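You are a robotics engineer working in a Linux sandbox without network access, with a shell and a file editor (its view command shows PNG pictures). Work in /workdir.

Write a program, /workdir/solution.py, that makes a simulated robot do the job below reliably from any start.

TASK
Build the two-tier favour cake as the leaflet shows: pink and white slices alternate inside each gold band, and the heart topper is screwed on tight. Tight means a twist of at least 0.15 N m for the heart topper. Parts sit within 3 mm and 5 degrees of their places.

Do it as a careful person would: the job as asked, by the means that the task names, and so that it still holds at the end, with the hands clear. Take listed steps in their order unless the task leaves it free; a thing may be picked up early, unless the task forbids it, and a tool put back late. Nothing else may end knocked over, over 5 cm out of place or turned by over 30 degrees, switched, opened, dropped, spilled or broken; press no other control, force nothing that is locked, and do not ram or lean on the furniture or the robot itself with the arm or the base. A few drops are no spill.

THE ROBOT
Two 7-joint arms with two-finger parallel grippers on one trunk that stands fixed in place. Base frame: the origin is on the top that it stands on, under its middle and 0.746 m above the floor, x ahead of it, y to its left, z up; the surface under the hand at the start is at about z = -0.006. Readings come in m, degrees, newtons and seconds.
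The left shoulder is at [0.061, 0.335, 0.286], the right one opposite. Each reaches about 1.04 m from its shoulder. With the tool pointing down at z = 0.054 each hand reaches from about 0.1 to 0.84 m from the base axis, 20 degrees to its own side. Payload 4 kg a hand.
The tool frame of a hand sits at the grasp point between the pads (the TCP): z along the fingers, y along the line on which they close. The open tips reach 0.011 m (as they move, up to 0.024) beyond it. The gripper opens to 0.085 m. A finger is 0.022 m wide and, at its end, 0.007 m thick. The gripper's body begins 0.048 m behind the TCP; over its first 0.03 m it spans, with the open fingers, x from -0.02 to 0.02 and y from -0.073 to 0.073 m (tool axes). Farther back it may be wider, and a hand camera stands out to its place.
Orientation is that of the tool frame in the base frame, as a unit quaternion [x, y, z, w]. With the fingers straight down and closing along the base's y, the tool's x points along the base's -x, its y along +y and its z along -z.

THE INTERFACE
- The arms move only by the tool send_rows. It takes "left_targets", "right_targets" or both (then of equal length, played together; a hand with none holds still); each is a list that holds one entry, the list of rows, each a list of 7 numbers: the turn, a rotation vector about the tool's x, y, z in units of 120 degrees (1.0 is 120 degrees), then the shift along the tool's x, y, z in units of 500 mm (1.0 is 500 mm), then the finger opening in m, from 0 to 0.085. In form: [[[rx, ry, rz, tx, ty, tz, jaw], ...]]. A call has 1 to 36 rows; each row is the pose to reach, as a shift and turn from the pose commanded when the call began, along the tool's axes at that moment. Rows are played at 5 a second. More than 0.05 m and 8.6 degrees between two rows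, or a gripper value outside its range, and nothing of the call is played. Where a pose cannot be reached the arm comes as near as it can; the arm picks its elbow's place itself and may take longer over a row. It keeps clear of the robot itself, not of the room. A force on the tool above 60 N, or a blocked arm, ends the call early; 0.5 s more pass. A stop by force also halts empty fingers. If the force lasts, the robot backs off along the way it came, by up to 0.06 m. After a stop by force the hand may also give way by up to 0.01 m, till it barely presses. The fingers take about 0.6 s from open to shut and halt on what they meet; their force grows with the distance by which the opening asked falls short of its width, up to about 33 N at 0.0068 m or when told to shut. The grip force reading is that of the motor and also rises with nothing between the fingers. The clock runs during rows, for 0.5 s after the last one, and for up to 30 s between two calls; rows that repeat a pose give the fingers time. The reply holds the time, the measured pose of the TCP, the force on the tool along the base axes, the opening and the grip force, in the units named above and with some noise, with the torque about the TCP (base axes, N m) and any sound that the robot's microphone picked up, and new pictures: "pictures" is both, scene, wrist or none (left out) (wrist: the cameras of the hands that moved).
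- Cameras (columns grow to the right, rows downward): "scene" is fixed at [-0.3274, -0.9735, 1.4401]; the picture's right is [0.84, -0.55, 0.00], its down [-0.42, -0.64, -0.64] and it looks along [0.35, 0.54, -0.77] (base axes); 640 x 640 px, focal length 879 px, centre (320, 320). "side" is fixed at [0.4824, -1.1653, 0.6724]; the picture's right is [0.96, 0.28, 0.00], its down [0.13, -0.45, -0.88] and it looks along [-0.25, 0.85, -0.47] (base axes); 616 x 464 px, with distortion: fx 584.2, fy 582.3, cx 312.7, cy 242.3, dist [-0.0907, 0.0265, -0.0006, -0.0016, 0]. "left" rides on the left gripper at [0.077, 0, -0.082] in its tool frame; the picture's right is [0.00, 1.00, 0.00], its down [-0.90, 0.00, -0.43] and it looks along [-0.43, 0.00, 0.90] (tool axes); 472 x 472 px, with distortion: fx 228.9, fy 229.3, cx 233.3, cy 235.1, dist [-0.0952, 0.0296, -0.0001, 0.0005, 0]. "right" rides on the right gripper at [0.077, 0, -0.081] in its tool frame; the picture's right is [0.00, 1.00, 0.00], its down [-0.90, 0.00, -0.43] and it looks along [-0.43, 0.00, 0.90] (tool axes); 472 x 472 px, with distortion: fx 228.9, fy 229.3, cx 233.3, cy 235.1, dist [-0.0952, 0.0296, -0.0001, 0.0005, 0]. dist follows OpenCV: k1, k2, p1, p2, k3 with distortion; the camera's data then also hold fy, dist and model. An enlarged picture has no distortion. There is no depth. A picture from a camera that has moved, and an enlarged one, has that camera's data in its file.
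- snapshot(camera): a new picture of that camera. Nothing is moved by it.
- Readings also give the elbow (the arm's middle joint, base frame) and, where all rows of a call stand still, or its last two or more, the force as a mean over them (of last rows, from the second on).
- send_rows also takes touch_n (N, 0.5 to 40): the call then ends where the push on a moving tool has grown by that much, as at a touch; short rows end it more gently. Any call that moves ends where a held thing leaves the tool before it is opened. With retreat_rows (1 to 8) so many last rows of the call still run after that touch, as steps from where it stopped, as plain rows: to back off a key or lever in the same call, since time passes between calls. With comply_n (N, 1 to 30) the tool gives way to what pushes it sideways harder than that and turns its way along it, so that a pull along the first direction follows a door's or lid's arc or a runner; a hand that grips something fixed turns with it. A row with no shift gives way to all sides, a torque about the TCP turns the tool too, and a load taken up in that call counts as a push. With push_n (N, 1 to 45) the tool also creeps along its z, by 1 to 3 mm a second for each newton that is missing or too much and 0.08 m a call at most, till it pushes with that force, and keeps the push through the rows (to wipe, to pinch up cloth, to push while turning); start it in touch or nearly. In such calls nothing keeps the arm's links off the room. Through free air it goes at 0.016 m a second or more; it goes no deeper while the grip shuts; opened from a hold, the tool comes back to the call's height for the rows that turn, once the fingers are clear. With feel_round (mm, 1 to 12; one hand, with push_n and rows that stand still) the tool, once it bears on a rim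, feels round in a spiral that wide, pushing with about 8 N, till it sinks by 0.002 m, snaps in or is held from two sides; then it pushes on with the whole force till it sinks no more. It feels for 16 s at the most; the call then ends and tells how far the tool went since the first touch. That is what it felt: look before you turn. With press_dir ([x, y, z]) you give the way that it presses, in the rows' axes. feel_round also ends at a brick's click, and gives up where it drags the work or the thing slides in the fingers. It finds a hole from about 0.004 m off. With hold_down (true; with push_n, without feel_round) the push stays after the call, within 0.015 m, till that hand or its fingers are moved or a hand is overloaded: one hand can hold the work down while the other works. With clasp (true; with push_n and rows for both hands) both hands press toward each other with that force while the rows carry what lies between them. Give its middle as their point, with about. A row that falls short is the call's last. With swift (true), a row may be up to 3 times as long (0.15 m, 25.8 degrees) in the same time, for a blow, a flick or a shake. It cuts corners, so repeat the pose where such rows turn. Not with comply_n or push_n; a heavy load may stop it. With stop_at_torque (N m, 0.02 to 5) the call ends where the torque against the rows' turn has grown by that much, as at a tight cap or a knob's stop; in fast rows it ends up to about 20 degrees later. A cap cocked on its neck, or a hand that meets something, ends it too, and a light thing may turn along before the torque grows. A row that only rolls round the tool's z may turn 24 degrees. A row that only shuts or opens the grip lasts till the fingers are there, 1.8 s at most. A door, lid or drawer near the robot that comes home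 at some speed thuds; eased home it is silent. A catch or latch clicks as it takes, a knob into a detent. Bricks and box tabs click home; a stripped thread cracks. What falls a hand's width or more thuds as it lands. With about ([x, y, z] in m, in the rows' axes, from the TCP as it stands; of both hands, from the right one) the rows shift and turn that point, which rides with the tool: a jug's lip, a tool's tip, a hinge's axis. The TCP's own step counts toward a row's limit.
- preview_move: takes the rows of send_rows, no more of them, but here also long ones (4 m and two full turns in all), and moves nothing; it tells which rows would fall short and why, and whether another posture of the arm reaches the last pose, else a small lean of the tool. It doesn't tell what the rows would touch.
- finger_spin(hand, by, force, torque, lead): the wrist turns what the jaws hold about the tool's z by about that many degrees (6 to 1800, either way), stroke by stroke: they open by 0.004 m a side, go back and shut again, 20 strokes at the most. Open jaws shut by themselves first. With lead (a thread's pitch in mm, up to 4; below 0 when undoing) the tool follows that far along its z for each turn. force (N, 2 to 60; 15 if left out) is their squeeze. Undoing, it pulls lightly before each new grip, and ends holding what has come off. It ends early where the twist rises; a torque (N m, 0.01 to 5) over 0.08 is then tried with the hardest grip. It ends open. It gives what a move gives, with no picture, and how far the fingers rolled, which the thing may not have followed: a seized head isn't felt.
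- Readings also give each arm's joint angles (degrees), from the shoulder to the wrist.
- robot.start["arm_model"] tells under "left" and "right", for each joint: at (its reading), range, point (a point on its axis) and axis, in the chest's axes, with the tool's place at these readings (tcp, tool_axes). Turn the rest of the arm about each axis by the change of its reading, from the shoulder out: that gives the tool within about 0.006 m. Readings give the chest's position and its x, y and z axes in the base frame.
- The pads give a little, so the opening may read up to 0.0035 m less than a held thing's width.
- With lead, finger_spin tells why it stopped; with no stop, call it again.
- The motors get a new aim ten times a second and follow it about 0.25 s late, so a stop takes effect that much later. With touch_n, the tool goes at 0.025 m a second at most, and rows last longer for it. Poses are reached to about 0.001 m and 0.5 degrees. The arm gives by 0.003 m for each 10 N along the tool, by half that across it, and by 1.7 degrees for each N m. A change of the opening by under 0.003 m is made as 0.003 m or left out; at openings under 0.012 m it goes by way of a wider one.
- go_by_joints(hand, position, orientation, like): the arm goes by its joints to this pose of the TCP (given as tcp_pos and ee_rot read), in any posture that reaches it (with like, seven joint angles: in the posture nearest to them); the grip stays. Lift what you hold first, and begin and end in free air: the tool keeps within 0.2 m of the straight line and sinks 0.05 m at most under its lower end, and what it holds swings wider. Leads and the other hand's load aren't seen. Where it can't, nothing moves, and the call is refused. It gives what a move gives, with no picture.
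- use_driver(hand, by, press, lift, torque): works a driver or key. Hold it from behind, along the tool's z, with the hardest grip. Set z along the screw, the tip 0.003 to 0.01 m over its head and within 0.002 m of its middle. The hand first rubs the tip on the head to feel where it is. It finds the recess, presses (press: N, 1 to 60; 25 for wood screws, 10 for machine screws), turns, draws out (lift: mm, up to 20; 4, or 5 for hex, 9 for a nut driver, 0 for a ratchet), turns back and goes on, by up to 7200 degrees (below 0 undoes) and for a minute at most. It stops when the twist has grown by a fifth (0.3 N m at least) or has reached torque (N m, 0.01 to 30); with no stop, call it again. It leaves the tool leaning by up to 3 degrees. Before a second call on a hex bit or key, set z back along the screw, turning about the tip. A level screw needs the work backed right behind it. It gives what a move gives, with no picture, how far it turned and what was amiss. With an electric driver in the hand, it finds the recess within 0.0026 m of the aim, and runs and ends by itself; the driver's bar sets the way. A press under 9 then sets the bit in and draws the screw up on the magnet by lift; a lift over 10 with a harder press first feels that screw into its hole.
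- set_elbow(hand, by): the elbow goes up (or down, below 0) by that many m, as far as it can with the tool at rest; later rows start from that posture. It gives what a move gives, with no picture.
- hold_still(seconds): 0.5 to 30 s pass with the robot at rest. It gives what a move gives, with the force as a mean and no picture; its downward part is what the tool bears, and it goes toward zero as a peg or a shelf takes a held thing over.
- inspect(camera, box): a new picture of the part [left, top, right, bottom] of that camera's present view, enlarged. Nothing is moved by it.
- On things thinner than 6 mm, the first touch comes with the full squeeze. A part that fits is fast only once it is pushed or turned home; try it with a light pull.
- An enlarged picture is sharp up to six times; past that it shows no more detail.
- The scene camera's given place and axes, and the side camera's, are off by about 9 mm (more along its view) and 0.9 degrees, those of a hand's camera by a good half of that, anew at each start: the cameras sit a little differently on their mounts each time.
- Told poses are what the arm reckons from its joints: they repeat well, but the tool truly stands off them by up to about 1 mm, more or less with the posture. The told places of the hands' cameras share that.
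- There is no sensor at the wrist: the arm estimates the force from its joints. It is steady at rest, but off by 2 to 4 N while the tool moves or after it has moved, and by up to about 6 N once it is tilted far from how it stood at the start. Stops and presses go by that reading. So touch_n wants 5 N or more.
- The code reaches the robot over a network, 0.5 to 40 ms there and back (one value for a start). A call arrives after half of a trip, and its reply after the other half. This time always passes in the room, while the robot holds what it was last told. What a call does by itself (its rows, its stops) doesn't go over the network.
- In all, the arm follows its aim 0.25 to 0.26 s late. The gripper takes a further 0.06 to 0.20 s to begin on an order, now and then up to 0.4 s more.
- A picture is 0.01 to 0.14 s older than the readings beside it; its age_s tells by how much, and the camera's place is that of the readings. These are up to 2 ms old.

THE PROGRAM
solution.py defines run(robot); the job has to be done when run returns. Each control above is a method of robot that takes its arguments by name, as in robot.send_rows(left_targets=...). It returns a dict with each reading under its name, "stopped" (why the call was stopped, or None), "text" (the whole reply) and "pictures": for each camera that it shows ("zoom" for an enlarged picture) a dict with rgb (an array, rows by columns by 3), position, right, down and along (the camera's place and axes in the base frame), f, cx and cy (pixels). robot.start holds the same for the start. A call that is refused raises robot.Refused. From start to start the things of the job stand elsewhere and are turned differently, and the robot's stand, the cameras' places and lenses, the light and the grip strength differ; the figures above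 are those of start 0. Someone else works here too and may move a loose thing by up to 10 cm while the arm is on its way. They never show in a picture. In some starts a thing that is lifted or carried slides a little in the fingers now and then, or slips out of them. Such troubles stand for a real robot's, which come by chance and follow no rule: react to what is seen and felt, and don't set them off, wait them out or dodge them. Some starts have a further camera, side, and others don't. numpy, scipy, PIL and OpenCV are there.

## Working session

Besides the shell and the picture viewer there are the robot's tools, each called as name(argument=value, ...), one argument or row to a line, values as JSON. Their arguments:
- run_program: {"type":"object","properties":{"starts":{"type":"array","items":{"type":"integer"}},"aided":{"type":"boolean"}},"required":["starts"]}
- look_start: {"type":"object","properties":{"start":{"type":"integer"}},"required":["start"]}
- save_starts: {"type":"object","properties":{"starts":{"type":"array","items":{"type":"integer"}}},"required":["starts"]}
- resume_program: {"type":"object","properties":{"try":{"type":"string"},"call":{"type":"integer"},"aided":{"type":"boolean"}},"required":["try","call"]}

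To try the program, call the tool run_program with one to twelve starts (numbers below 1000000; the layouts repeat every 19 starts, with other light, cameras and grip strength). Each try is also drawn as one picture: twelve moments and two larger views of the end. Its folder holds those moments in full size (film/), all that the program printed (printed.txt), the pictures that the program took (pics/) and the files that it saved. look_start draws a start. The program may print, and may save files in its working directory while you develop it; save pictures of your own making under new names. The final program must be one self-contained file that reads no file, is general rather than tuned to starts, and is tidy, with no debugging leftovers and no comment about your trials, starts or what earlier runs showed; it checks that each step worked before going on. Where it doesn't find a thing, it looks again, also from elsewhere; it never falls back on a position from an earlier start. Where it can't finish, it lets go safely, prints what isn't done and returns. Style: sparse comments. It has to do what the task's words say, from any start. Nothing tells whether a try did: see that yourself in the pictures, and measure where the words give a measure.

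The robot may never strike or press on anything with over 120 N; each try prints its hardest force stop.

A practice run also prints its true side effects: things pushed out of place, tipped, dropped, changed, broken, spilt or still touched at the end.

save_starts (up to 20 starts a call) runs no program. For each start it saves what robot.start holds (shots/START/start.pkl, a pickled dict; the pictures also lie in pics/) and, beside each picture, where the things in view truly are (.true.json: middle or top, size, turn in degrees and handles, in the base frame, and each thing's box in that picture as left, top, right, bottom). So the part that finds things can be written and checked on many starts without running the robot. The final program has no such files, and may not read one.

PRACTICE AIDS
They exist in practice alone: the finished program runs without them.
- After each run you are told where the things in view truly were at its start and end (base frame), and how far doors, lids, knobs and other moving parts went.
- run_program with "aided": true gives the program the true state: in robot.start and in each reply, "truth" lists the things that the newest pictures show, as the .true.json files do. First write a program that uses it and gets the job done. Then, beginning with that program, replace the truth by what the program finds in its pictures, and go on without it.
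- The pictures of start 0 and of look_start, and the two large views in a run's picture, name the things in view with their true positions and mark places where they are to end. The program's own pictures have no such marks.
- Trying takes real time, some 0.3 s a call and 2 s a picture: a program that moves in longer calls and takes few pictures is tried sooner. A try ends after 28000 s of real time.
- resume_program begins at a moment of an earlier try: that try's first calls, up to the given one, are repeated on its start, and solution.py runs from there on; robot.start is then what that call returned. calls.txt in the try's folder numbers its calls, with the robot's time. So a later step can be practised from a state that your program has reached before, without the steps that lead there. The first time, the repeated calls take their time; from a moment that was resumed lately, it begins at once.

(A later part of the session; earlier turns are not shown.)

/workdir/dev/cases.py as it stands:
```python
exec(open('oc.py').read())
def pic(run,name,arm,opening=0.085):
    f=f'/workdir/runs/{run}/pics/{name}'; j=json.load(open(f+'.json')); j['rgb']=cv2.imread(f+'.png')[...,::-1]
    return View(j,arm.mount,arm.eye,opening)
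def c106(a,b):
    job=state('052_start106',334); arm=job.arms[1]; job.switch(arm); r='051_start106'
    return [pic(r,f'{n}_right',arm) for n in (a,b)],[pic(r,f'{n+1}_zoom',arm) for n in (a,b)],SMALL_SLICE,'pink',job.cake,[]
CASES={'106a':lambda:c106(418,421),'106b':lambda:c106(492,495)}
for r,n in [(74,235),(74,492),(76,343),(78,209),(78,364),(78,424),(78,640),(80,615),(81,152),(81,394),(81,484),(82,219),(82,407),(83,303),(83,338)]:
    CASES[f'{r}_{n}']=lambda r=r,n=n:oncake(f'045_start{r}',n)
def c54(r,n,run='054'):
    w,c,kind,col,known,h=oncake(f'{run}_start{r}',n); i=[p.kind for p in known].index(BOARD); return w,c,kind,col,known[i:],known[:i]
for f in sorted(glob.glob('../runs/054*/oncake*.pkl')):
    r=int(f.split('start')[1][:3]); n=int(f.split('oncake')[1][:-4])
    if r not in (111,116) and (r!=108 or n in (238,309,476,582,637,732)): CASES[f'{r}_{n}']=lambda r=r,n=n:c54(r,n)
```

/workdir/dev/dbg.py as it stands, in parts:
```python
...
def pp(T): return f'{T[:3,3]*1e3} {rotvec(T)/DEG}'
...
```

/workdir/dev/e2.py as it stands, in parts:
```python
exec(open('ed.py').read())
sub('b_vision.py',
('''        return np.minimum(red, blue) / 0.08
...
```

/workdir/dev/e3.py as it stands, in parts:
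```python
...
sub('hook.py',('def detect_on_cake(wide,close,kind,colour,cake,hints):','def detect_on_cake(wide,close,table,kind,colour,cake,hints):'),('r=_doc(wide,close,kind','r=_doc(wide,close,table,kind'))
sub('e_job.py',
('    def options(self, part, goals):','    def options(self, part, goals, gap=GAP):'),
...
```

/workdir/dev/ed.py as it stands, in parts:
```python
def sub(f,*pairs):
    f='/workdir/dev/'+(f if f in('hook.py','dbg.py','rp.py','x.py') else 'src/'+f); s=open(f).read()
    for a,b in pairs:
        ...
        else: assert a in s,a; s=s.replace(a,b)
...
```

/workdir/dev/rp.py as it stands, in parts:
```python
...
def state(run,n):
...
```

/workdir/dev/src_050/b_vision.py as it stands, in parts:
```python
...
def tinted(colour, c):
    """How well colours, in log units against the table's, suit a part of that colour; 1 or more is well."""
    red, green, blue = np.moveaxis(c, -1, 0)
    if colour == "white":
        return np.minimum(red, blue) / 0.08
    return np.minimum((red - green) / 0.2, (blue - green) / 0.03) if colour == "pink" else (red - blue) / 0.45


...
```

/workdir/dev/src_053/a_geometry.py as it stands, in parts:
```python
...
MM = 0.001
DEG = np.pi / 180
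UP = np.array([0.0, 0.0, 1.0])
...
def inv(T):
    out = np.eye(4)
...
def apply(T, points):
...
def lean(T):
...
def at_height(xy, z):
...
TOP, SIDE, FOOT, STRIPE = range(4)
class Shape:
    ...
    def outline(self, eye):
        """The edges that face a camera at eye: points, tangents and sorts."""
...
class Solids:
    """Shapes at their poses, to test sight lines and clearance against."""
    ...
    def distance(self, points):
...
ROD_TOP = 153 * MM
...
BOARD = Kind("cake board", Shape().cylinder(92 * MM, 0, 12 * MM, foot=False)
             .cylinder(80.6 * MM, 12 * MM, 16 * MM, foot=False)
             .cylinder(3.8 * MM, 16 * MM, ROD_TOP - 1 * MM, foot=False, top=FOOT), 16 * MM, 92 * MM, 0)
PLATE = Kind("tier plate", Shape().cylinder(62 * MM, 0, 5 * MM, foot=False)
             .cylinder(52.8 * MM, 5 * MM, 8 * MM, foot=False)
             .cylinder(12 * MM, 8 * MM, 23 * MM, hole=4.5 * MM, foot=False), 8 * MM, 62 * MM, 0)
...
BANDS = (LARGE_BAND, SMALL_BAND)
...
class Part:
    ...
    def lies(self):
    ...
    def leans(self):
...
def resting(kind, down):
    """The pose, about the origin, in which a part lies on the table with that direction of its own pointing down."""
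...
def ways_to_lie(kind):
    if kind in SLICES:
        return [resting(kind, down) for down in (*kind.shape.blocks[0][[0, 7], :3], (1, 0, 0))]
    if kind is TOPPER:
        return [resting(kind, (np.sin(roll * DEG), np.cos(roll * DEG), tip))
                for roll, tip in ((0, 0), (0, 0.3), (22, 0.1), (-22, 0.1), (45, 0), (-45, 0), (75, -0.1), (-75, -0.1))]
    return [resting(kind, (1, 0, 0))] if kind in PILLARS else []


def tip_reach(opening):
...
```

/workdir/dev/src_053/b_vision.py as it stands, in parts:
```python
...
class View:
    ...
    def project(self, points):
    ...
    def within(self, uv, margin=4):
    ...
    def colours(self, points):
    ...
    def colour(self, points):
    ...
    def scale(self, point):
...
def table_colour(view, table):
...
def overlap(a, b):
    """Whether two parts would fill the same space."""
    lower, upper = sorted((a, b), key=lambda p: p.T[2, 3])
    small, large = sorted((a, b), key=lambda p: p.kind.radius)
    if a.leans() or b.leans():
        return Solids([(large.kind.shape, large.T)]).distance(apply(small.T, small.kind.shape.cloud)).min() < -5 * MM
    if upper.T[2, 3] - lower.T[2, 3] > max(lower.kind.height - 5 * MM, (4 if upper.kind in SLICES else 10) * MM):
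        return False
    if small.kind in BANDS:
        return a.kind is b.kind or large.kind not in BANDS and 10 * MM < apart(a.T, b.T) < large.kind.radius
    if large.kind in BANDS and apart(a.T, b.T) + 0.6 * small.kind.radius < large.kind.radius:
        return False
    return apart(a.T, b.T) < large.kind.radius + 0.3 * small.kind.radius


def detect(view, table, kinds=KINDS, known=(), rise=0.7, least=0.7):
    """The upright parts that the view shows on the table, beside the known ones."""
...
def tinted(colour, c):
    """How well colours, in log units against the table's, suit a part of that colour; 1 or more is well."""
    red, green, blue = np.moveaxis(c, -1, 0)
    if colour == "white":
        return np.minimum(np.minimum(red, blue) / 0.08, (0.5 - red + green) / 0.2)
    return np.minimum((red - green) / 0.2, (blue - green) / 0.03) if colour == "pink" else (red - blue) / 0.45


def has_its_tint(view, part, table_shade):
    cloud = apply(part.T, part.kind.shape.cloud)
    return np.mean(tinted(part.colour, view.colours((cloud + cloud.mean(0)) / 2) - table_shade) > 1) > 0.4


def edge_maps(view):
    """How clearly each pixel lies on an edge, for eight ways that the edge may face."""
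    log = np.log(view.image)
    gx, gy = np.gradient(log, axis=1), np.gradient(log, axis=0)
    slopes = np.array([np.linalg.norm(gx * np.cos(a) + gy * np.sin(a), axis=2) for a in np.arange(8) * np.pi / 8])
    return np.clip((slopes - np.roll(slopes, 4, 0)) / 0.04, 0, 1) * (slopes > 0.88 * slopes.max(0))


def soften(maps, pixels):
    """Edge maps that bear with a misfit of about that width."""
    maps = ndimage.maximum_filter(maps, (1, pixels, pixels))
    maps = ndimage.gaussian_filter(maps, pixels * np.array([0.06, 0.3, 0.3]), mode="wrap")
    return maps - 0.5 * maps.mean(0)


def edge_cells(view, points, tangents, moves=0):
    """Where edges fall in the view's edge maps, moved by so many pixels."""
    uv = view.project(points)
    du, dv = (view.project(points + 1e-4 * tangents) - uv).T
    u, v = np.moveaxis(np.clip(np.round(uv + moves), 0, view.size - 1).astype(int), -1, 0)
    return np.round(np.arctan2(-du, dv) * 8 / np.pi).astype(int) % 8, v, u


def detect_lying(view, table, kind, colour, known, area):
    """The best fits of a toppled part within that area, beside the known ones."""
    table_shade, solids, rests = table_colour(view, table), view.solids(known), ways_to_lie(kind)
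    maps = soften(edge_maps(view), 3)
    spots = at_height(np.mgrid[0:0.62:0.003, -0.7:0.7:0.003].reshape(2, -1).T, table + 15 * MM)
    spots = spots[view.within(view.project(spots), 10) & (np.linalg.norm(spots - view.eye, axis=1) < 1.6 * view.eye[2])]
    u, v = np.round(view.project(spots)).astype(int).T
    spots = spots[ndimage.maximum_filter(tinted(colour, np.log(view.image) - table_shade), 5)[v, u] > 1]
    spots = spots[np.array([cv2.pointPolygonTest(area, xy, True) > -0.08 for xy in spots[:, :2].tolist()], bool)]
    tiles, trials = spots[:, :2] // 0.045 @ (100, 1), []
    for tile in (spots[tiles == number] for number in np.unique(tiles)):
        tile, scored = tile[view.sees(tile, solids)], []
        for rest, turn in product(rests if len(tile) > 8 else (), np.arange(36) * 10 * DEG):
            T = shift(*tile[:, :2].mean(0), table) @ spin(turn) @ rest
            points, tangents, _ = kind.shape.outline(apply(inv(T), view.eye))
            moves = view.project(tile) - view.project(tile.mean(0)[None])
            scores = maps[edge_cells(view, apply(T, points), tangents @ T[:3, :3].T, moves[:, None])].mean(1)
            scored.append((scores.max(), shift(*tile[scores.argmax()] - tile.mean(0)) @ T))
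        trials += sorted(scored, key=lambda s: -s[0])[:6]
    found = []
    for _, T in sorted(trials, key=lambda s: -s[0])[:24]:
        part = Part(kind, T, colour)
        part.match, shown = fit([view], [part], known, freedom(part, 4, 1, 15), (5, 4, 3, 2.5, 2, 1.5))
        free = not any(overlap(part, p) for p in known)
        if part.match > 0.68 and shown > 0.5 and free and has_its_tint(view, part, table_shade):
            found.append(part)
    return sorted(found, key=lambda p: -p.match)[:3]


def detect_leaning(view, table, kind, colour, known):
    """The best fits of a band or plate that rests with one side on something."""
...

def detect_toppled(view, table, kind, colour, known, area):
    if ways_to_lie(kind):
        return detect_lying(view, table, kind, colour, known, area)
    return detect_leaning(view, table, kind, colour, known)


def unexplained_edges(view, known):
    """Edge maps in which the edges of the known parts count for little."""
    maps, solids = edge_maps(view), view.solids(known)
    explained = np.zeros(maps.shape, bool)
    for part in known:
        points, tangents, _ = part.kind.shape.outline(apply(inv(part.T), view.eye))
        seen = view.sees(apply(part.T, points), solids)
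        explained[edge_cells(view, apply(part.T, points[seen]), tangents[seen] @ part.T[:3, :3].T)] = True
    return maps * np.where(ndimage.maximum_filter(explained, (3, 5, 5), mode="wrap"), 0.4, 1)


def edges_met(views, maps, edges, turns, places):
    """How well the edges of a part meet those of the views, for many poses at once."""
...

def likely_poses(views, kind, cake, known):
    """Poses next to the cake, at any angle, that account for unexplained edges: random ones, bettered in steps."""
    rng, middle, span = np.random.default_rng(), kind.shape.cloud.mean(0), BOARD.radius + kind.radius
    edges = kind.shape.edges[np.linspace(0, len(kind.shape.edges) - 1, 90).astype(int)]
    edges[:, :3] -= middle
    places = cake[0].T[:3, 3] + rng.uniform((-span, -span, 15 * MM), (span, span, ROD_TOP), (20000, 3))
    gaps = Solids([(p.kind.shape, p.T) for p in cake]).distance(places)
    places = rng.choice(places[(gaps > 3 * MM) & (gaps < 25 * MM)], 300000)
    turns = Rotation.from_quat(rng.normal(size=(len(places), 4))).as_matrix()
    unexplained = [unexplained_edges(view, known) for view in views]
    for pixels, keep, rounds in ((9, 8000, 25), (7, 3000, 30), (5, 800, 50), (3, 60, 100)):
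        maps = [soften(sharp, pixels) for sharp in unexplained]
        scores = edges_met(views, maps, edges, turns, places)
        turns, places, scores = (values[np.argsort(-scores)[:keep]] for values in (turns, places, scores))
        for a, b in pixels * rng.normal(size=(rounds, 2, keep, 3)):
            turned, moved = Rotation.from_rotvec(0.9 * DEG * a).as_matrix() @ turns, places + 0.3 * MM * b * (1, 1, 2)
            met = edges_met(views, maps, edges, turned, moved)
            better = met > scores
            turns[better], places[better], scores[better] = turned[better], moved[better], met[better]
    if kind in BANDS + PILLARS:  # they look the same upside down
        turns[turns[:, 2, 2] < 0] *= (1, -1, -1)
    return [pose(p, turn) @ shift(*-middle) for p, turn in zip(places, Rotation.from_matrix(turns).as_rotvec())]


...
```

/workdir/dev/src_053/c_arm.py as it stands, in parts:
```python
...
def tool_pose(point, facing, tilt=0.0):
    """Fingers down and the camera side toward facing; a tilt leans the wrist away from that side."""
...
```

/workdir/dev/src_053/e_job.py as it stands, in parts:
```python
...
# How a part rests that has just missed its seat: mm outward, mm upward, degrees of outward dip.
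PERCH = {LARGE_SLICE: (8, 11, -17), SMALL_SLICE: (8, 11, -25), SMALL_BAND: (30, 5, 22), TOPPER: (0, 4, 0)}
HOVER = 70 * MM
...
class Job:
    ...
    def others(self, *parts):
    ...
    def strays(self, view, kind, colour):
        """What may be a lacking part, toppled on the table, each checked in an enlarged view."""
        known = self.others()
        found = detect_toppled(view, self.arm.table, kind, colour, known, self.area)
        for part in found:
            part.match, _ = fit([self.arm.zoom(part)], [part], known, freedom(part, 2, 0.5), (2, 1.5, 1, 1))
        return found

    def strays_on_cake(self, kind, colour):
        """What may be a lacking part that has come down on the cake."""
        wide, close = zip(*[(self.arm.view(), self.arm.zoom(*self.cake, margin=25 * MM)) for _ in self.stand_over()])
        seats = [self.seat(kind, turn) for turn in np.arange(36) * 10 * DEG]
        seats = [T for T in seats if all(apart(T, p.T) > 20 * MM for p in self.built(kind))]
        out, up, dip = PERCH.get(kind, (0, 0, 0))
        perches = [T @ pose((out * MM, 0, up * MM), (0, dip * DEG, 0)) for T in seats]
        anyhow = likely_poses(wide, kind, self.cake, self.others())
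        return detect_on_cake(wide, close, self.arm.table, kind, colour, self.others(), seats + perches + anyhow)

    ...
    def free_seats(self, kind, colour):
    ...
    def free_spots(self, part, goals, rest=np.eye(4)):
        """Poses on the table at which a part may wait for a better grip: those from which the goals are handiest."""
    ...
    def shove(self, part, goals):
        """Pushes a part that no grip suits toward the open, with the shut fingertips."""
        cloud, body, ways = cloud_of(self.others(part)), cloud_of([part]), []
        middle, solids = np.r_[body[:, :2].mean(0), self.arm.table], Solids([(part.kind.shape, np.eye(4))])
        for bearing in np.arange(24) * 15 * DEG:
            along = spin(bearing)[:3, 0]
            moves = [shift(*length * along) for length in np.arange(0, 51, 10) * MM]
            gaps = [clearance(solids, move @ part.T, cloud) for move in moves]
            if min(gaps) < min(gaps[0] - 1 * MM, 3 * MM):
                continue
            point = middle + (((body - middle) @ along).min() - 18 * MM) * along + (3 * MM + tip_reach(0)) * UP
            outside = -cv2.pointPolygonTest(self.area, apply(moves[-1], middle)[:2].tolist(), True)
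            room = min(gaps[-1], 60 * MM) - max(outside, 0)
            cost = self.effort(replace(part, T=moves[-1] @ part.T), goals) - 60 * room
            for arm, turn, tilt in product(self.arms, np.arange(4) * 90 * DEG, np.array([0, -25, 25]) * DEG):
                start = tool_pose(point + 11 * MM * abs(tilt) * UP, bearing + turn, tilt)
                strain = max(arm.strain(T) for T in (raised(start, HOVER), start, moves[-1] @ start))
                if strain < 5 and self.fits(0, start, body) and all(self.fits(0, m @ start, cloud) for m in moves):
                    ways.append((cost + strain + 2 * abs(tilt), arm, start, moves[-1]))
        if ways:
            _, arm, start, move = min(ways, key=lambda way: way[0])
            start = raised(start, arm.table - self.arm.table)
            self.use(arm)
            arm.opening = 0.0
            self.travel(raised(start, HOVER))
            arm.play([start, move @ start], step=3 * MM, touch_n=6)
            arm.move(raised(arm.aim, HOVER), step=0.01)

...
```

View /tmp/m.png

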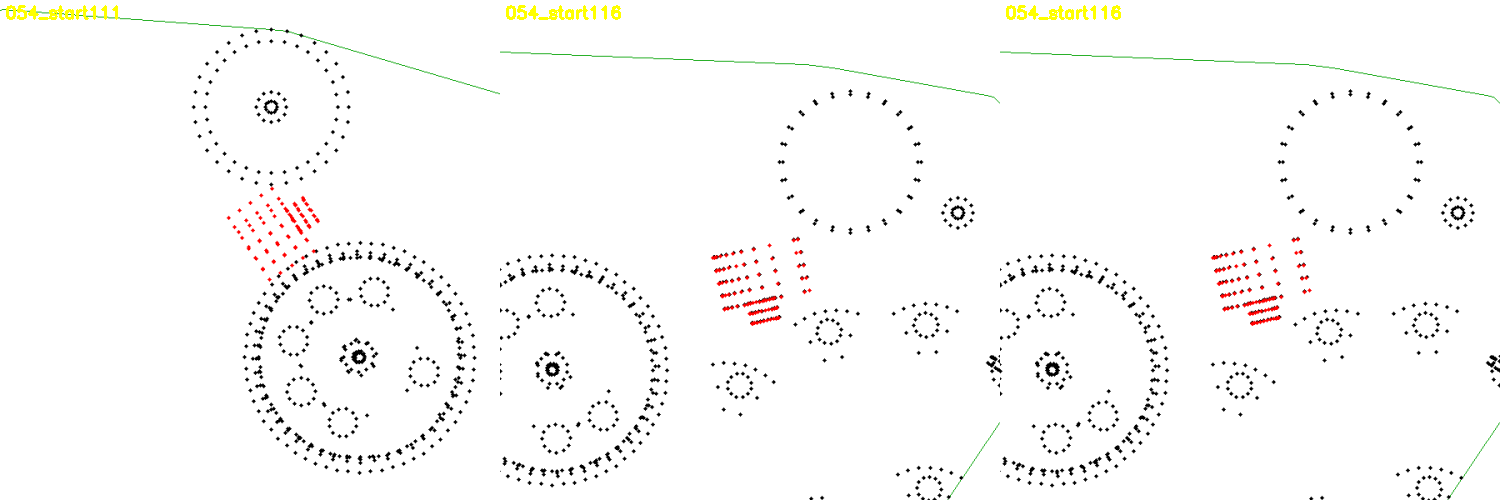

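```bash
cd /workdir/dev; cat > e4.py <<'E'
exec(open('ed.py').read())
sub('b_vision.py',
('''    if a.leans() or b.leans():
        return Solids([(large.kind.shape, large.T)]).distance(apply(small.T, small.kind.shape.cloud)).min() < -5 * MM
''','''    if a.leans() or b.leans():
        points = apply(small.T, small.kind.shape.cloud)
        points = points if small.kind in BANDS else np.vstack([points, points.mean(0)])
        return Solids([(large.kind.shape, large.T)]).distance(points).min() < -5 * MM
'''),
('''        return np.minimum(np.minimum(red, blue) / 0.08, (0.5 - red + green) / 0.2)
''','''        return np.minimum(red, blue) / 0.08
'''),
(('def has_its_tint','def edge_cells'),'''def has_its_tint(view, part, table_shade):
    """Whether a toppled part shows its colour, and a slice the other colour in its stripe."""
    cloud = apply(part.T, part.kind.shape.cloud)
    points, _, sort = part.kind.shape.outline(apply(inv(part.T), view.eye))
    if len(striped := points[sort == STRIPE, :2]):
        stripe, below = (view.colour(apply(part.T, at_height(striped, k * part.kind.height))) for k in (0.71, 0.45))
        if ((stripe - below) @ (1, -1, 0) > 0) != (part.colour == "white"):
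            return False
    return np.mean(tinted(part.colour, view.colours((cloud + cloud.mean(0)) / 2) - table_shade) > 1) > 0.4


def edge_maps(view):
    """How clearly each pixel lies on an edge, for eight ways that the edge may face."""
    log = np.log(view.image)
    gx, gy = np.gradient(log, axis=1), np.gradient(log, axis=0)
    slopes = np.array([np.linalg.norm(gx * np.cos(a) + gy * np.sin(a), axis=2) for a in np.arange(8) * np.pi / 8])
    crests = slopes - ndimage.gaussian_filter(slopes, (0, 2, 2))
    return np.clip(crests / 0.04, 0, 1) * (slopes > 0.88 * slopes.max(0))


def soften(maps, pixels, turn):
    """Edge maps that bear with a misfit of about that width and angle."""
    pixels = int(pixels) | 1
    maps = ndimage.maximum_filter(maps, (1, pixels, pixels))
    maps = ndimage.gaussian_filter(maps, (turn * 8 / np.pi, 0.3 * pixels, 0.3 * pixels), mode="wrap")
    return maps - 0.5 * maps.mean(0)


'''),
('soften(edge_maps(view), 3)','soften(edge_maps(view), 3, 5 * DEG)'),
('''def unexplained_edges''','''def odd_places(views, table, colour, known, area):
    """Where several views show something of that colour that is none of the known parts, the plainest first."""
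    grid = np.mgrid[0:0.62:0.005, -0.7:0.7:0.005, 0.01:0.07:0.01]
    points, votes = grid.reshape(3, -1).T + table * UP, np.zeros(grid[0].size)
    inside = np.array([cv2.pointPolygonTest(area, xy, True) > -0.04 for xy in points[:, :2].tolist()])
    for view in views:
        uv, covered = view.project(points), np.zeros(view.image.shape[:2], np.uint8)
        for shape, T in [(p.kind.shape, p.T) for p in known if p.kind not in BANDS] + [view.gripper]:
            cv2.fillConvexPoly(covered, cv2.convexHull(view.project(apply(T, shape.cloud)).clip(-1e4, 1e4).astype(np.int32)), 1)
        suits = tinted(colour, np.log(view.image) - table_colour(view, table)) > 1
        seen = inside & view.within(uv) & (np.linalg.norm(points - view.eye, axis=1) < 2 * view.eye[2])
        u, v = np.round(uv[seen]).astype(int).T
        votes[seen] += np.where(covered, 0, np.where(suits, 1, -2))[v, u]
    votes = ndimage.gaussian_filter(np.maximum(votes, 0).reshape(grid[0].shape), (1.5, 1.5, 0.7))
    peaks = np.flatnonzero((votes == ndimage.maximum_filter(votes, 15)) & (votes > 0.7))
    return points[peaks[np.argsort(-votes.ravel()[peaks])]], np.sort(votes.ravel()[peaks])[::-1]


def unexplained_edges'''),
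(('def likely_poses','''    turns = Rotation.from_quat(rng'''),'''def likely_poses(views, kind, places, known):
    """Poses about these places, at any angle, that account for unexplained edges: random ones, bettered in steps."""
    rng, middle = np.random.default_rng(), kind.shape.cloud.mean(0)
    edges = kind.shape.edges[np.linspace(0, len(kind.shape.edges) - 1, 90).astype(int)]
    edges[:, :3] -= middle
    places = rng.choice(places, 200000)
'''),
(('    for pixels, keep, rounds in','        scores = edges_met(views, maps, edges, turns, places)'),'''    for slack, keep, rounds in ((8, 6000, 25), (6, 2000, 30), (4, 600, 50), (2, 40, 100)):
        maps = [soften(sharp, slack * MM * view.scale(places.mean(0)), 1.5 * slack * DEG)
                for view, sharp in zip(views, unexplained)]
'''),
('for a, b in pixels * rng','for a, b in slack * rng'),
('Rotation.from_rotvec(0.9 * DEG * a)','Rotation.from_rotvec(a * DEG)'))
E
python e4.py; cat > t4.py <<'E'
exec(open('cases.py').read())
import time
def search_views(run,n,job):
    calls=[l.split()[-1] for l in open(f'../runs/{run}/calls.txt')]
    F=sorted([f for f in glob.glob(f'../runs/{run}/pics/*.png') if f.endswith(('left.png','right.png')) and '/000_' not in f],key=lambda f:int(os.path.basename(f).split('_')[0]))
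    k=calls[:n].count('snapshot'); return [pic(run,os.path.basename(f)[:-4],job.arms['right' in f]) for f in F[k-14:k-2]]
if __name__=='__main__':
  for r,n in ((111,241),(116,138),(116,195),(109,168),(108,476),(113,450),(114,269),(115,98),(117,354),(119,296),(112,253),(110,546),(118,403)):
    run=f'054_start{r}'; ns=[int(f.split('state')[1][:-4]) for f in glob.glob(f'../runs/{run}/state*.pkl')]; job=state(run,max(k for k in ns if k<=n))
    w,c,kind,col,cake,loose=c54(r,n); V=search_views(run,n,job); t=time.time()
    p,s=odd_places(V,cake[0].T[2,3],col,loose+cake,job.area); print(r,n,col,kind.name,'%.1fs'%(time.time()-t),[((q*1e3).round().tolist(),round(float(x),1)) for q,x in zip(p[:4],s)])
E
OMP_NUM_THREADS=1 python t4.py
```

```text
111 241 white large slice 0.4s [([100.0, -195.0, 12.0], 5.2), ([410.0, 75.0, 2.0], 5.2), ([410.0, -260.0, 32.0], 4.6), ([280.0, -55.0, 2.0], 4.4)]
116 138 white large slice 0.3s [([325.0, 175.0, 7.0], 7.4), ([155.0, 240.0, 7.0], 6.3), ([100.0, 185.0, 7.0], 5.6), ([255.0, 210.0, 7.0], 5.4)]
116 195 white large slice 0.4s [([315.0, 175.0, 27.0], 7.5), ([355.0, 225.0, 17.0], 6.9), ([145.0, 240.0, 7.0], 6.9), ([85.0, -190.0, 27.0], 4.5)]
109 168 white large slice 0.4s [([190.0, 275.0, 5.0], 7.0), ([505.0, -125.0, 5.0], 4.4), ([330.0, 45.0, 35.0], 4.4), ([450.0, -155.0, 5.0], 4.4)]
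108 476 white small slice 0.4s [([515.0, 55.0, 43.0], 4.7), ([530.0, -65.0, 23.0], 3.8), ([505.0, 185.0, 13.0], 3.7), ([495.0, 280.0, 3.0], 2.5)]
113 450 pink small slice 0.3s [([470.0, -195.0, 1.0], 4.2)]
114 269 white large slice 0.4s [([515.0, -70.0, 33.0], 4.5), ([55.0, -200.0, 3.0], 4.5), ([465.0, -190.0, 3.0], 4.5), ([530.0, 55.0, 23.0], 4.0)]
115 98 white long pillar 0.4s [([370.0, -180.0, 14.0], 5.9), ([95.0, 205.0, 24.0], 4.8), ([500.0, -110.0, 4.0], 4.1), ([530.0, 55.0, 34.0], 4.0)]
117 354 white tier plate 0.4s [([525.0, 0.0, 51.0], 3.9), ([280.0, 480.0, 21.0], 3.9), ([395.0, 470.0, 1.0], 3.8), ([465.0, -110.0, 1.0], 2.7)]
119 296 pink large slice 0.4s [([530.0, -355.0, 53.0], 2.0), ([300.0, -160.0, 53.0], 1.2)]
112 253 white large slice 0.4s [([90.0, 195.0, 9.0], 5.8), ([320.0, -255.0, 9.0], 5.4), ([210.0, 490.0, 9.0], 4.9), ([80.0, -230.0, 9.0], 4.7)]
110 546 pink small slice 0.4s [([560.0, -290.0, 51.0], 2.0)]
118 403 white small slice 0.3s [([485.0, 20.0, 56.0], 3.7), ([515.0, -125.0, 36.0], 2.5), ([540.0, -250.0, 56.0], 1.9), ([535.0, -340.0, 56.0], 1.9)]
```

```bash
cd /workdir/dev; cat > e5.py <<'E'
exec(open('ed.py').read())
sub('b_vision.py',
(('def odd_places','def unexplained_edges'),'''def odd_places(views, table, known, area):
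    """Where several views show pink or red that belongs to no known part, the plainest first."""
    grid = np.mgrid[0:0.62:0.005, -0.7:0.7:0.005, 0.01:0.06:0.01]
    points, votes = grid.reshape(3, -1).T + table * UP, np.zeros(grid[0].size)
    inside = np.array([cv2.pointPolygonTest(area, xy, True) > -0.03 for xy in points[:, :2].tolist()])
    for view in views:
        red, green, blue = np.moveaxis(np.log(view.image) - table_colour(view, table), -1, 0)
        odd = np.uint8((red - green > 0.25) & (blue - green > -0.05) & (red > -0.4))
        for shape, T in [(p.kind.shape, p.T) for p in known if p.kind not in (PLATE, *BANDS)] + [view.gripper]:
            hull = cv2.convexHull(np.int32(view.project(apply(T, shape.cloud)).clip(-1e4, 1e4)))
            if view.within(hull).any():
                cv2.polylines(cv2.fillConvexPoly(odd, hull, 0), [hull], True, 0, 7)
        uv = view.project(points)
        seen = inside & view.within(uv) & (np.linalg.norm(points - view.eye, axis=1) < 2 * view.eye[2])
        u, v = np.round(uv[seen]).astype(int).T
        votes[seen] += ndimage.maximum_filter(ndimage.binary_erosion(odd), 15)[v, u] - 0.2
    votes = ndimage.gaussian_filter(votes.reshape(grid[0].shape), (1.5, 1.5, 0.7))
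    peaks = np.flatnonzero((votes == ndimage.maximum_filter(votes, 15)) & (votes > 1))
    return points[peaks[np.argsort(-votes.ravel()[peaks])]], np.sort(votes.ravel()[peaks])[::-1]


'''))
E
python e5.py; sed -i 's/odd_places(V,cake\[0\].T\[2,3\],col,/odd_places(V,cake[0].T[2,3],/' t4.py; OMP_NUM_THREADS=1 python t4.py
```

```text
111 241 white large slice 0.4s [([400.0, -250.0, 42.0], 3.5), ([510.0, 70.0, 42.0], 2.3), ([470.0, -80.0, 32.0], 1.6)]
116 138 white large slice 0.4s [([360.0, 185.0, 27.0], 2.3), ([505.0, -250.0, 7.0], 1.4)]
116 195 white large slice 0.4s [([380.0, 220.0, 7.0], 5.3), ([500.0, -250.0, 37.0], 1.6)]
109 168 white large slice 0.4s [([340.0, 55.0, 45.0], 2.0), ([545.0, -5.0, 45.0], 1.7), ([525.0, -340.0, 45.0], 1.0)]
108 476 white small slice 0.4s [([520.0, -15.0, 43.0], 1.9)]
113 450 pink small slice 0.4s [([460.0, -190.0, 11.0], 3.1), ([495.0, -25.0, 31.0], 1.8)]
114 269 white large slice 0.3s [([520.0, 10.0, 43.0], 1.9), ([465.0, -315.0, 43.0], 1.7)]
115 98 white long pillar 0.3s [([555.0, -330.0, 44.0], 1.2)]
117 354 white tier plate 0.3s [([455.0, -230.0, 31.0], 2.1)]
119 296 pink large slice 0.4s [([520.0, -350.0, 43.0], 1.2)]
112 253 white large slice 0.4s [([420.0, -175.0, 9.0], 2.5), ([460.0, -25.0, 49.0], 1.4)]
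110 546 pink small slice 0.4s [([535.0, 25.0, 41.0], 1.2)]
118 403 white small slice 0.4s [([520.0, -340.0, 46.0], 1.1)]
```

```bash
cd /workdir/dev; cat > e6.py <<'E'
exec(open('ed.py').read())
sub('b_vision.py',
(('def odd_places','def unexplained_edges'),''),
('''def likely_poses(views, kind, places, known):
    """Poses about these places, at any angle, that account for unexplained edges: random ones, bettered in steps."""
    rng, middle = np.random.default_rng(), kind.shape.cloud.mean(0)
''','''def likely_poses(views, kind, cake, known):
    """Poses next to the cake, at any angle, that account for unexplained edges: random ones, bettered in steps."""
    rng, middle, span = np.random.default_rng(), kind.shape.cloud.mean(0), BOARD.radius + kind.radius
'''),
('''    places = rng.choice(places, 200000)
''','''    places = cake[0].T[:3, 3] + rng.uniform((-span, -span, 15 * MM), (span, span, ROD_TOP), (20000, 3))
    gaps = Solids([(p.kind.shape, p.T) for p in cake]).distance(places)
    places = rng.choice(places[(gaps > 3 * MM) & (gaps < 25 * MM)], 200000)
'''),
('''    if ways_to_lie(kind):
        return detect_lying(view, table, kind, colour, known, area)
    return detect_leaning(view, table, kind, colour, known)
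''','''    if not ways_to_lie(kind):
        return detect_leaning(view, table, kind, colour, known)
    on_plate = detect(view, table + PLATE.height, [kind], known, rise=1)
    return [p for p in on_plate if p.colour == colour] + detect_lying(view, table, kind, colour, known, area)
'''),
('def detect_toppled','def detect_fallen'))
sub('a_geometry.py',('''        return [resting(kind, down) for down in (*kind.shape.blocks[0][[0, 7], :3], (1, 0, 0))]''',
'''        flanks = kind.shape.blocks[0][[0, 7], :3]
        return [resting(kind, down) for down in (*flanks, (1, 0, 0), (0, 0, 1), (-0.5, 0, 1))]'''))
sub('e_job.py',('detect_toppled','detect_fallen'),('toppled on the table','fallen on the table'),
('anyhow = likely_poses(wide, kind, self.cake, self.others())','anyhow = [T for views in (wide, close) for T in likely_poses(views, kind, self.cake, self.others())]'),
('SMALL_SLICE: (8, 11, -25)','SMALL_SLICE: (8, 11, -27)'),
(('''            point = middle + (((body - middle) @ along).min() - 18''','''            outside = -cv2.pointPolygonTest(self.area, apply(moves'''),'''            behind = middle + (((body - middle) @ along).min() - 18 * MM) * along + tip_reach(0) * UP
'''),
('''            for arm, turn, tilt in product(self.arms, np.arange(4) * 90 * DEG, np.array([0, -25, 25]) * DEG):
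                start = tool_pose(point + 11 * MM * abs(tilt) * UP, bearing + turn, tilt)
''','''            for arm, turn, tilt, height in product(self.arms, np.arange(8) * 45 * DEG, np.radians([0, -25, 25]), heights):
                start = tool_pose(behind + (height + 11 * MM * abs(tilt)) * UP, bearing + turn, tilt)
'''),
('''        for bearing in np.arange(24) * 15 * DEG:
            along = spin''','''        heights = 3 * MM, body[:, 2].mean() - middle[2] - 4 * MM
        for bearing in np.arange(24) * 15 * DEG:
            along = spin'''),
('ways.append((cost + strain + 2 * abs(tilt), arm','ways.append((cost + strain + 2 * abs(tilt) + abs(np.sin(2 * turn)), arm'))
E
python e6.py; cat > t5.py <<'E'
exec(open('t4.py').read().split("if __name__")[0])
from multiprocessing import Pool
def one(a):
    r,n=a; run=f'054_start{r}'; ns=[int(f.split('state')[1][:-4]) for f in glob.glob(f'../runs/{run}/state*.pkl')]; job=state(run,max(k for k in ns if k<=n))
    w,c,kind,col,cake,loose=c54(r,n); V=search_views(run,n,job); out=[]; loose=[p for p in loose if not p.lies()]
    for i,v in enumerate(V):
        t=time.time(); F=detect_fallen(v,cake[0].T[2,3],kind,col,loose+cake,job.area)
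        if F: out.append(f'{r} {n} v{i} {time.time()-t:.0f}s '+' | '.join('%s L%d %.2f'%((p.T[:3,3]*1e3).round(),lean(p.T)/DEG,p.match) for p in F))
    return '\n'.join(out)
with Pool(2) as pool: print(*pool.map(one,[(111,241),(116,138),(116,195),(116,313)],1),sep='\n')
job=state('054_start111',281); part=[q for q in job.loose if q.lies()][0]
job.use=lambda a:print('use',a.name); job.travel=lambda T:print('travel',pp(T))
for a in job.arms: a.play=lambda p,**k:print('push',(p[1][:3,3]-p[0][:3,3])*1e3); a.move=lambda *p,**k:0
t=time.time(); job.shove(part,job.free_spots(part,job.free_seats(part.kind,part.colour))[:8]); print(time.time()-t)
E
OMP_NUM_THREADS=1 timeout 570 python t5.py
```

```text
111 241 v0 9s [460. 194.  50.] L174 0.97 | [457. 189.  50.] L176 0.73
111 241 v1 17s [446. 192.  -0.] L0 0.82 | [334. 169.  18.] L90 0.93
111 241 v2 12s [447. 191.   0.] L0 0.71 | [334. 170.  12.] L86 0.83 | [340. 180.  19.] L93 0.76 | [335. 171.  18.] L89 0.70
111 241 v3 15s [333. 172.  17.] L91 0.69
111 241 v4 15s [447. 192.  -1.] L0 0.95 | [334. 169.  18.] L89 1.00 | [334. 169.  17.] L89 1.00 | [457. 193.  50.] L174 0.85
111 241 v5 15s [447. 192.  -0.] L0 0.87
111 241 v6 6s [ 410. -283.   49.] L170 1.00
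111 241 v8 15s [455. 203.  49.] L174 0.92
116 138 v1 17s [323. 176.  55.] L178 0.79 | [316. 172.  55.] L173 0.75
116 138 v2 16s [552. 151.  55.] L174 0.69
116 138 v3 16s [305. 172.  55.] L174 0.70
116 138 v5 16s [318. 172.  55.] L177 0.81 | [560. 112.  55.] L176 0.75 | [323. 176.  55.] L177 0.69
116 138 v11 12s [538. -13.  54.] L148 0.73
116 195 v0 11s [345. 212.  18.] L78 0.77
116 195 v1 18s [341. 220.  19.] L84 0.87 | [342. 219.  19.] L83 0.83 | [341. 224.  19.] L85 0.80
116 195 v2 16s [549. 156.  55.] L178 0.77
116 195 v4 15s [341. 204.  19.] L86 0.83 | [340. 205.  19.] L88 0.74 | [340. 212.  24.] L88 0.73
116 195 v5 17s [341. 216.  19.] L84 0.91 | [340. 222.  19.] L85 0.88 | [340. 219.  19.] L85 0.86
116 313 v2 3s [ 353. -130.   18.] L90 0.81 | [ 353. -131.   18.] L90 0.80
116 313 v7 4s [ 352. -130.   18.] L90 0.94 | [ 352. -130.   18.] L90 0.92 | [ 352. -128.   23.] L89 0.87
116 313 v8 4s [ 352. -130.   19.] L90 0.74 | [ 352. -131.   18.] L90 0.71
116 313 v9 3s [ 352. -131.   17.] L89 0.92 | [ 352. -130.   17.] L90 0.91 | [ 351. -126.   22.] L89 0.70
116 313 v10 3s [ 351. -131.   18.] L87 0.96 | [ 351. -131.   18.] L87 0.96 | [ 356. -133.   19.] L96 0.92
116 313 v11 4s [ 352. -130.   17.] L89 0.92 | [ 352. -130.   17.] L90 0.90 | [ 354. -138.   17.] L89 0.90
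use left
travel [352.6  96.4 104.7] [-180.    0.    0.]
push [ 0. 50.  0.]
1.6588268280029297
```

```bash
cd /workdir/dev; ls; wc -l src/*.py; diff -r src_053 src | head -400
```

```text
a.txt
b.txt
base.py
build.py
cal0.pkl
cal1.pkl
cal12.pkl
cal13.pkl
cal17.pkl
cal2.pkl
cal3.pkl
cal4.pkl
cal5.pkl
cal6.pkl
cal7.pkl
cal9.pkl
cases.py
dbg.py
e1.py
e2.py
e3.py
e4.py
e5.py
e6.py
ed.py
ends.py
eyes0.pkl
eyes1.pkl
final_051.py
g1.py
g2.py
g3.py
geo.py
gs.py
hook.py
inj.py
lg.sh
lib.py
lint.py
mktruth.py
mont.py
oc.py
rp.py
scenes_a.png
scenes_b.png
src
src_024
src_026
src_041
src_043
src_044
src_049
src_050
src_053
t.py
t1.py
t2.py
t3.py
t4.py
t5.py
t6.py
t7.py
tb.py
tp.py
truth.py
truth_oc.pkl
v.png
v0.png
v1.png
v12.png
v13.png
v17.png
v2.png
v3.png
v4.png
v5.png
v6.png
v7.png
v9.png
v_left.png
v_right.png
x.py
x1.py
x2.py
x_centre.py
xw.py
  314 src/a_geometry.py
  565 src/b_vision.py
  182 src/c_arm.py
   89 src/d_plan.py
  799 src/e_job.py
 1949 total
diff -r src_053/a_geometry.py src/a_geometry.py
287c287,288
<         return [resting(kind, down) for down in (*kind.shape.blocks[0][[0, 7], :3], (1, 0, 0))]
---
>         flanks = kind.shape.blocks[0][[0, 7], :3]
>         return [resting(kind, down) for down in (*flanks, (1, 0, 0), (0, 0, 1), (-0.5, 0, 1))]
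diff -r src_053/b_vision.py src/b_vision.py
270c270,272
<         return Solids([(large.kind.shape, large.T)]).distance(apply(small.T, small.kind.shape.cloud)).min() < -5 * MM
---
>         points = apply(small.T, small.kind.shape.cloud)
>         points = points if small.kind in BANDS else np.vstack([points, points.mean(0)])
>         return Solids([(large.kind.shape, large.T)]).distance(points).min() < -5 * MM
306c308
<         return np.minimum(np.minimum(red, blue) / 0.08, (0.5 - red + green) / 0.2)
---
>         return np.minimum(red, blue) / 0.08
310a313
>     """Whether a toppled part shows its colour, and a slice the other colour in its stripe."""
311a315,319
>     points, _, sort = part.kind.shape.outline(apply(inv(part.T), view.eye))
>     if len(striped := points[sort == STRIPE, :2]):
>         stripe, below = (view.colour(apply(part.T, at_height(striped, k * part.kind.height))) for k in (0.71, 0.45))
>         if ((stripe - below) @ (1, -1, 0) > 0) != (part.colour == "white"):
>             return False
320c328,329
<     return np.clip((slopes - np.roll(slopes, 4, 0)) / 0.04, 0, 1) * (slopes > 0.88 * slopes.max(0))
---
>     crests = slopes - ndimage.gaussian_filter(slopes, (0, 2, 2))
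>     return np.clip(crests / 0.04, 0, 1) * (slopes > 0.88 * slopes.max(0))
323,324c332,334
< def soften(maps, pixels):
<     """Edge maps that bear with a misfit of about that width."""
---
> def soften(maps, pixels, turn):
>     """Edge maps that bear with a misfit of about that width and angle."""
>     pixels = int(pixels) | 1
326c336
<     maps = ndimage.gaussian_filter(maps, pixels * np.array([0.06, 0.3, 0.3]), mode="wrap")
---
>     maps = ndimage.gaussian_filter(maps, (turn * 8 / np.pi, 0.3 * pixels, 0.3 * pixels), mode="wrap")
341c351
<     maps = soften(edge_maps(view), 3)
---
>     maps = soften(edge_maps(view), 3, 5 * DEG)
380,383c390,394
< def detect_toppled(view, table, kind, colour, known, area):
<     if ways_to_lie(kind):
<         return detect_lying(view, table, kind, colour, known, area)
<     return detect_leaning(view, table, kind, colour, known)
---
> def detect_fallen(view, table, kind, colour, known, area):
>     if not ways_to_lie(kind):
>         return detect_leaning(view, table, kind, colour, known)
>     on_plate = detect(view, table + PLATE.height, [kind], known, rise=1)
>     return [p for p in on_plate if p.colour == colour] + detect_lying(view, table, kind, colour, known, area)
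420c431
<     places = rng.choice(places[(gaps > 3 * MM) & (gaps < 25 * MM)], 300000)
---
>     places = rng.choice(places[(gaps > 3 * MM) & (gaps < 25 * MM)], 200000)
423,424c434,436
<     for pixels, keep, rounds in ((9, 8000, 25), (7, 3000, 30), (5, 800, 50), (3, 60, 100)):
<         maps = [soften(sharp, pixels) for sharp in unexplained]
---
>     for slack, keep, rounds in ((8, 6000, 25), (6, 2000, 30), (4, 600, 50), (2, 40, 100)):
>         maps = [soften(sharp, slack * MM * view.scale(places.mean(0)), 1.5 * slack * DEG)
>                 for view, sharp in zip(views, unexplained)]
427,428c439,440
<         for a, b in pixels * rng.normal(size=(rounds, 2, keep, 3)):
<             turned, moved = Rotation.from_rotvec(0.9 * DEG * a).as_matrix() @ turns, places + 0.3 * MM * b * (1, 1, 2)
---
>         for a, b in slack * rng.normal(size=(rounds, 2, keep, 3)):
>             turned, moved = Rotation.from_rotvec(a * DEG).as_matrix() @ turns, places + 0.3 * MM * b * (1, 1, 2)
diff -r src_053/e_job.py src/e_job.py
14c14
< PERCH = {LARGE_SLICE: (8, 11, -17), SMALL_SLICE: (8, 11, -25), SMALL_BAND: (30, 5, 22), TOPPER: (0, 4, 0)}
---
> PERCH = {LARGE_SLICE: (8, 11, -17), SMALL_SLICE: (8, 11, -27), SMALL_BAND: (30, 5, 22), TOPPER: (0, 4, 0)}
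138c138
<         """What may be a lacking part, toppled on the table, each checked in an enlarged view."""
---
>         """What may be a lacking part, fallen on the table, each checked in an enlarged view."""
140c140
<         found = detect_toppled(view, self.arm.table, kind, colour, known, self.area)
---
>         found = detect_fallen(view, self.arm.table, kind, colour, known, self.area)
152c152
<         anyhow = likely_poses(wide, kind, self.cake, self.others())
---
>         anyhow = [T for views in (wide, close) for T in likely_poses(views, kind, self.cake, self.others())]
617a618
>         heights = 3 * MM, body[:, 2].mean() - middle[2] - 4 * MM
624c625
<             point = middle + (((body - middle) @ along).min() - 18 * MM) * along + (3 * MM + tip_reach(0)) * UP
---
>             behind = middle + (((body - middle) @ along).min() - 18 * MM) * along + tip_reach(0) * UP
628,629c629,630
<             for arm, turn, tilt in product(self.arms, np.arange(4) * 90 * DEG, np.array([0, -25, 25]) * DEG):
<                 start = tool_pose(point + 11 * MM * abs(tilt) * UP, bearing + turn, tilt)
---
>             for arm, turn, tilt, height in product(self.arms, np.arange(8) * 45 * DEG, np.radians([0, -25, 25]), heights):
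>                 start = tool_pose(behind + (height + 11 * MM * abs(tilt)) * UP, bearing + turn, tilt)
632c633
<                     ways.append((cost + strain + 2 * abs(tilt), arm, start, moves[-1]))
---
>                     ways.append((cost + strain + 2 * abs(tilt) + abs(np.sin(2 * turn)), arm, start, moves[-1]))
```

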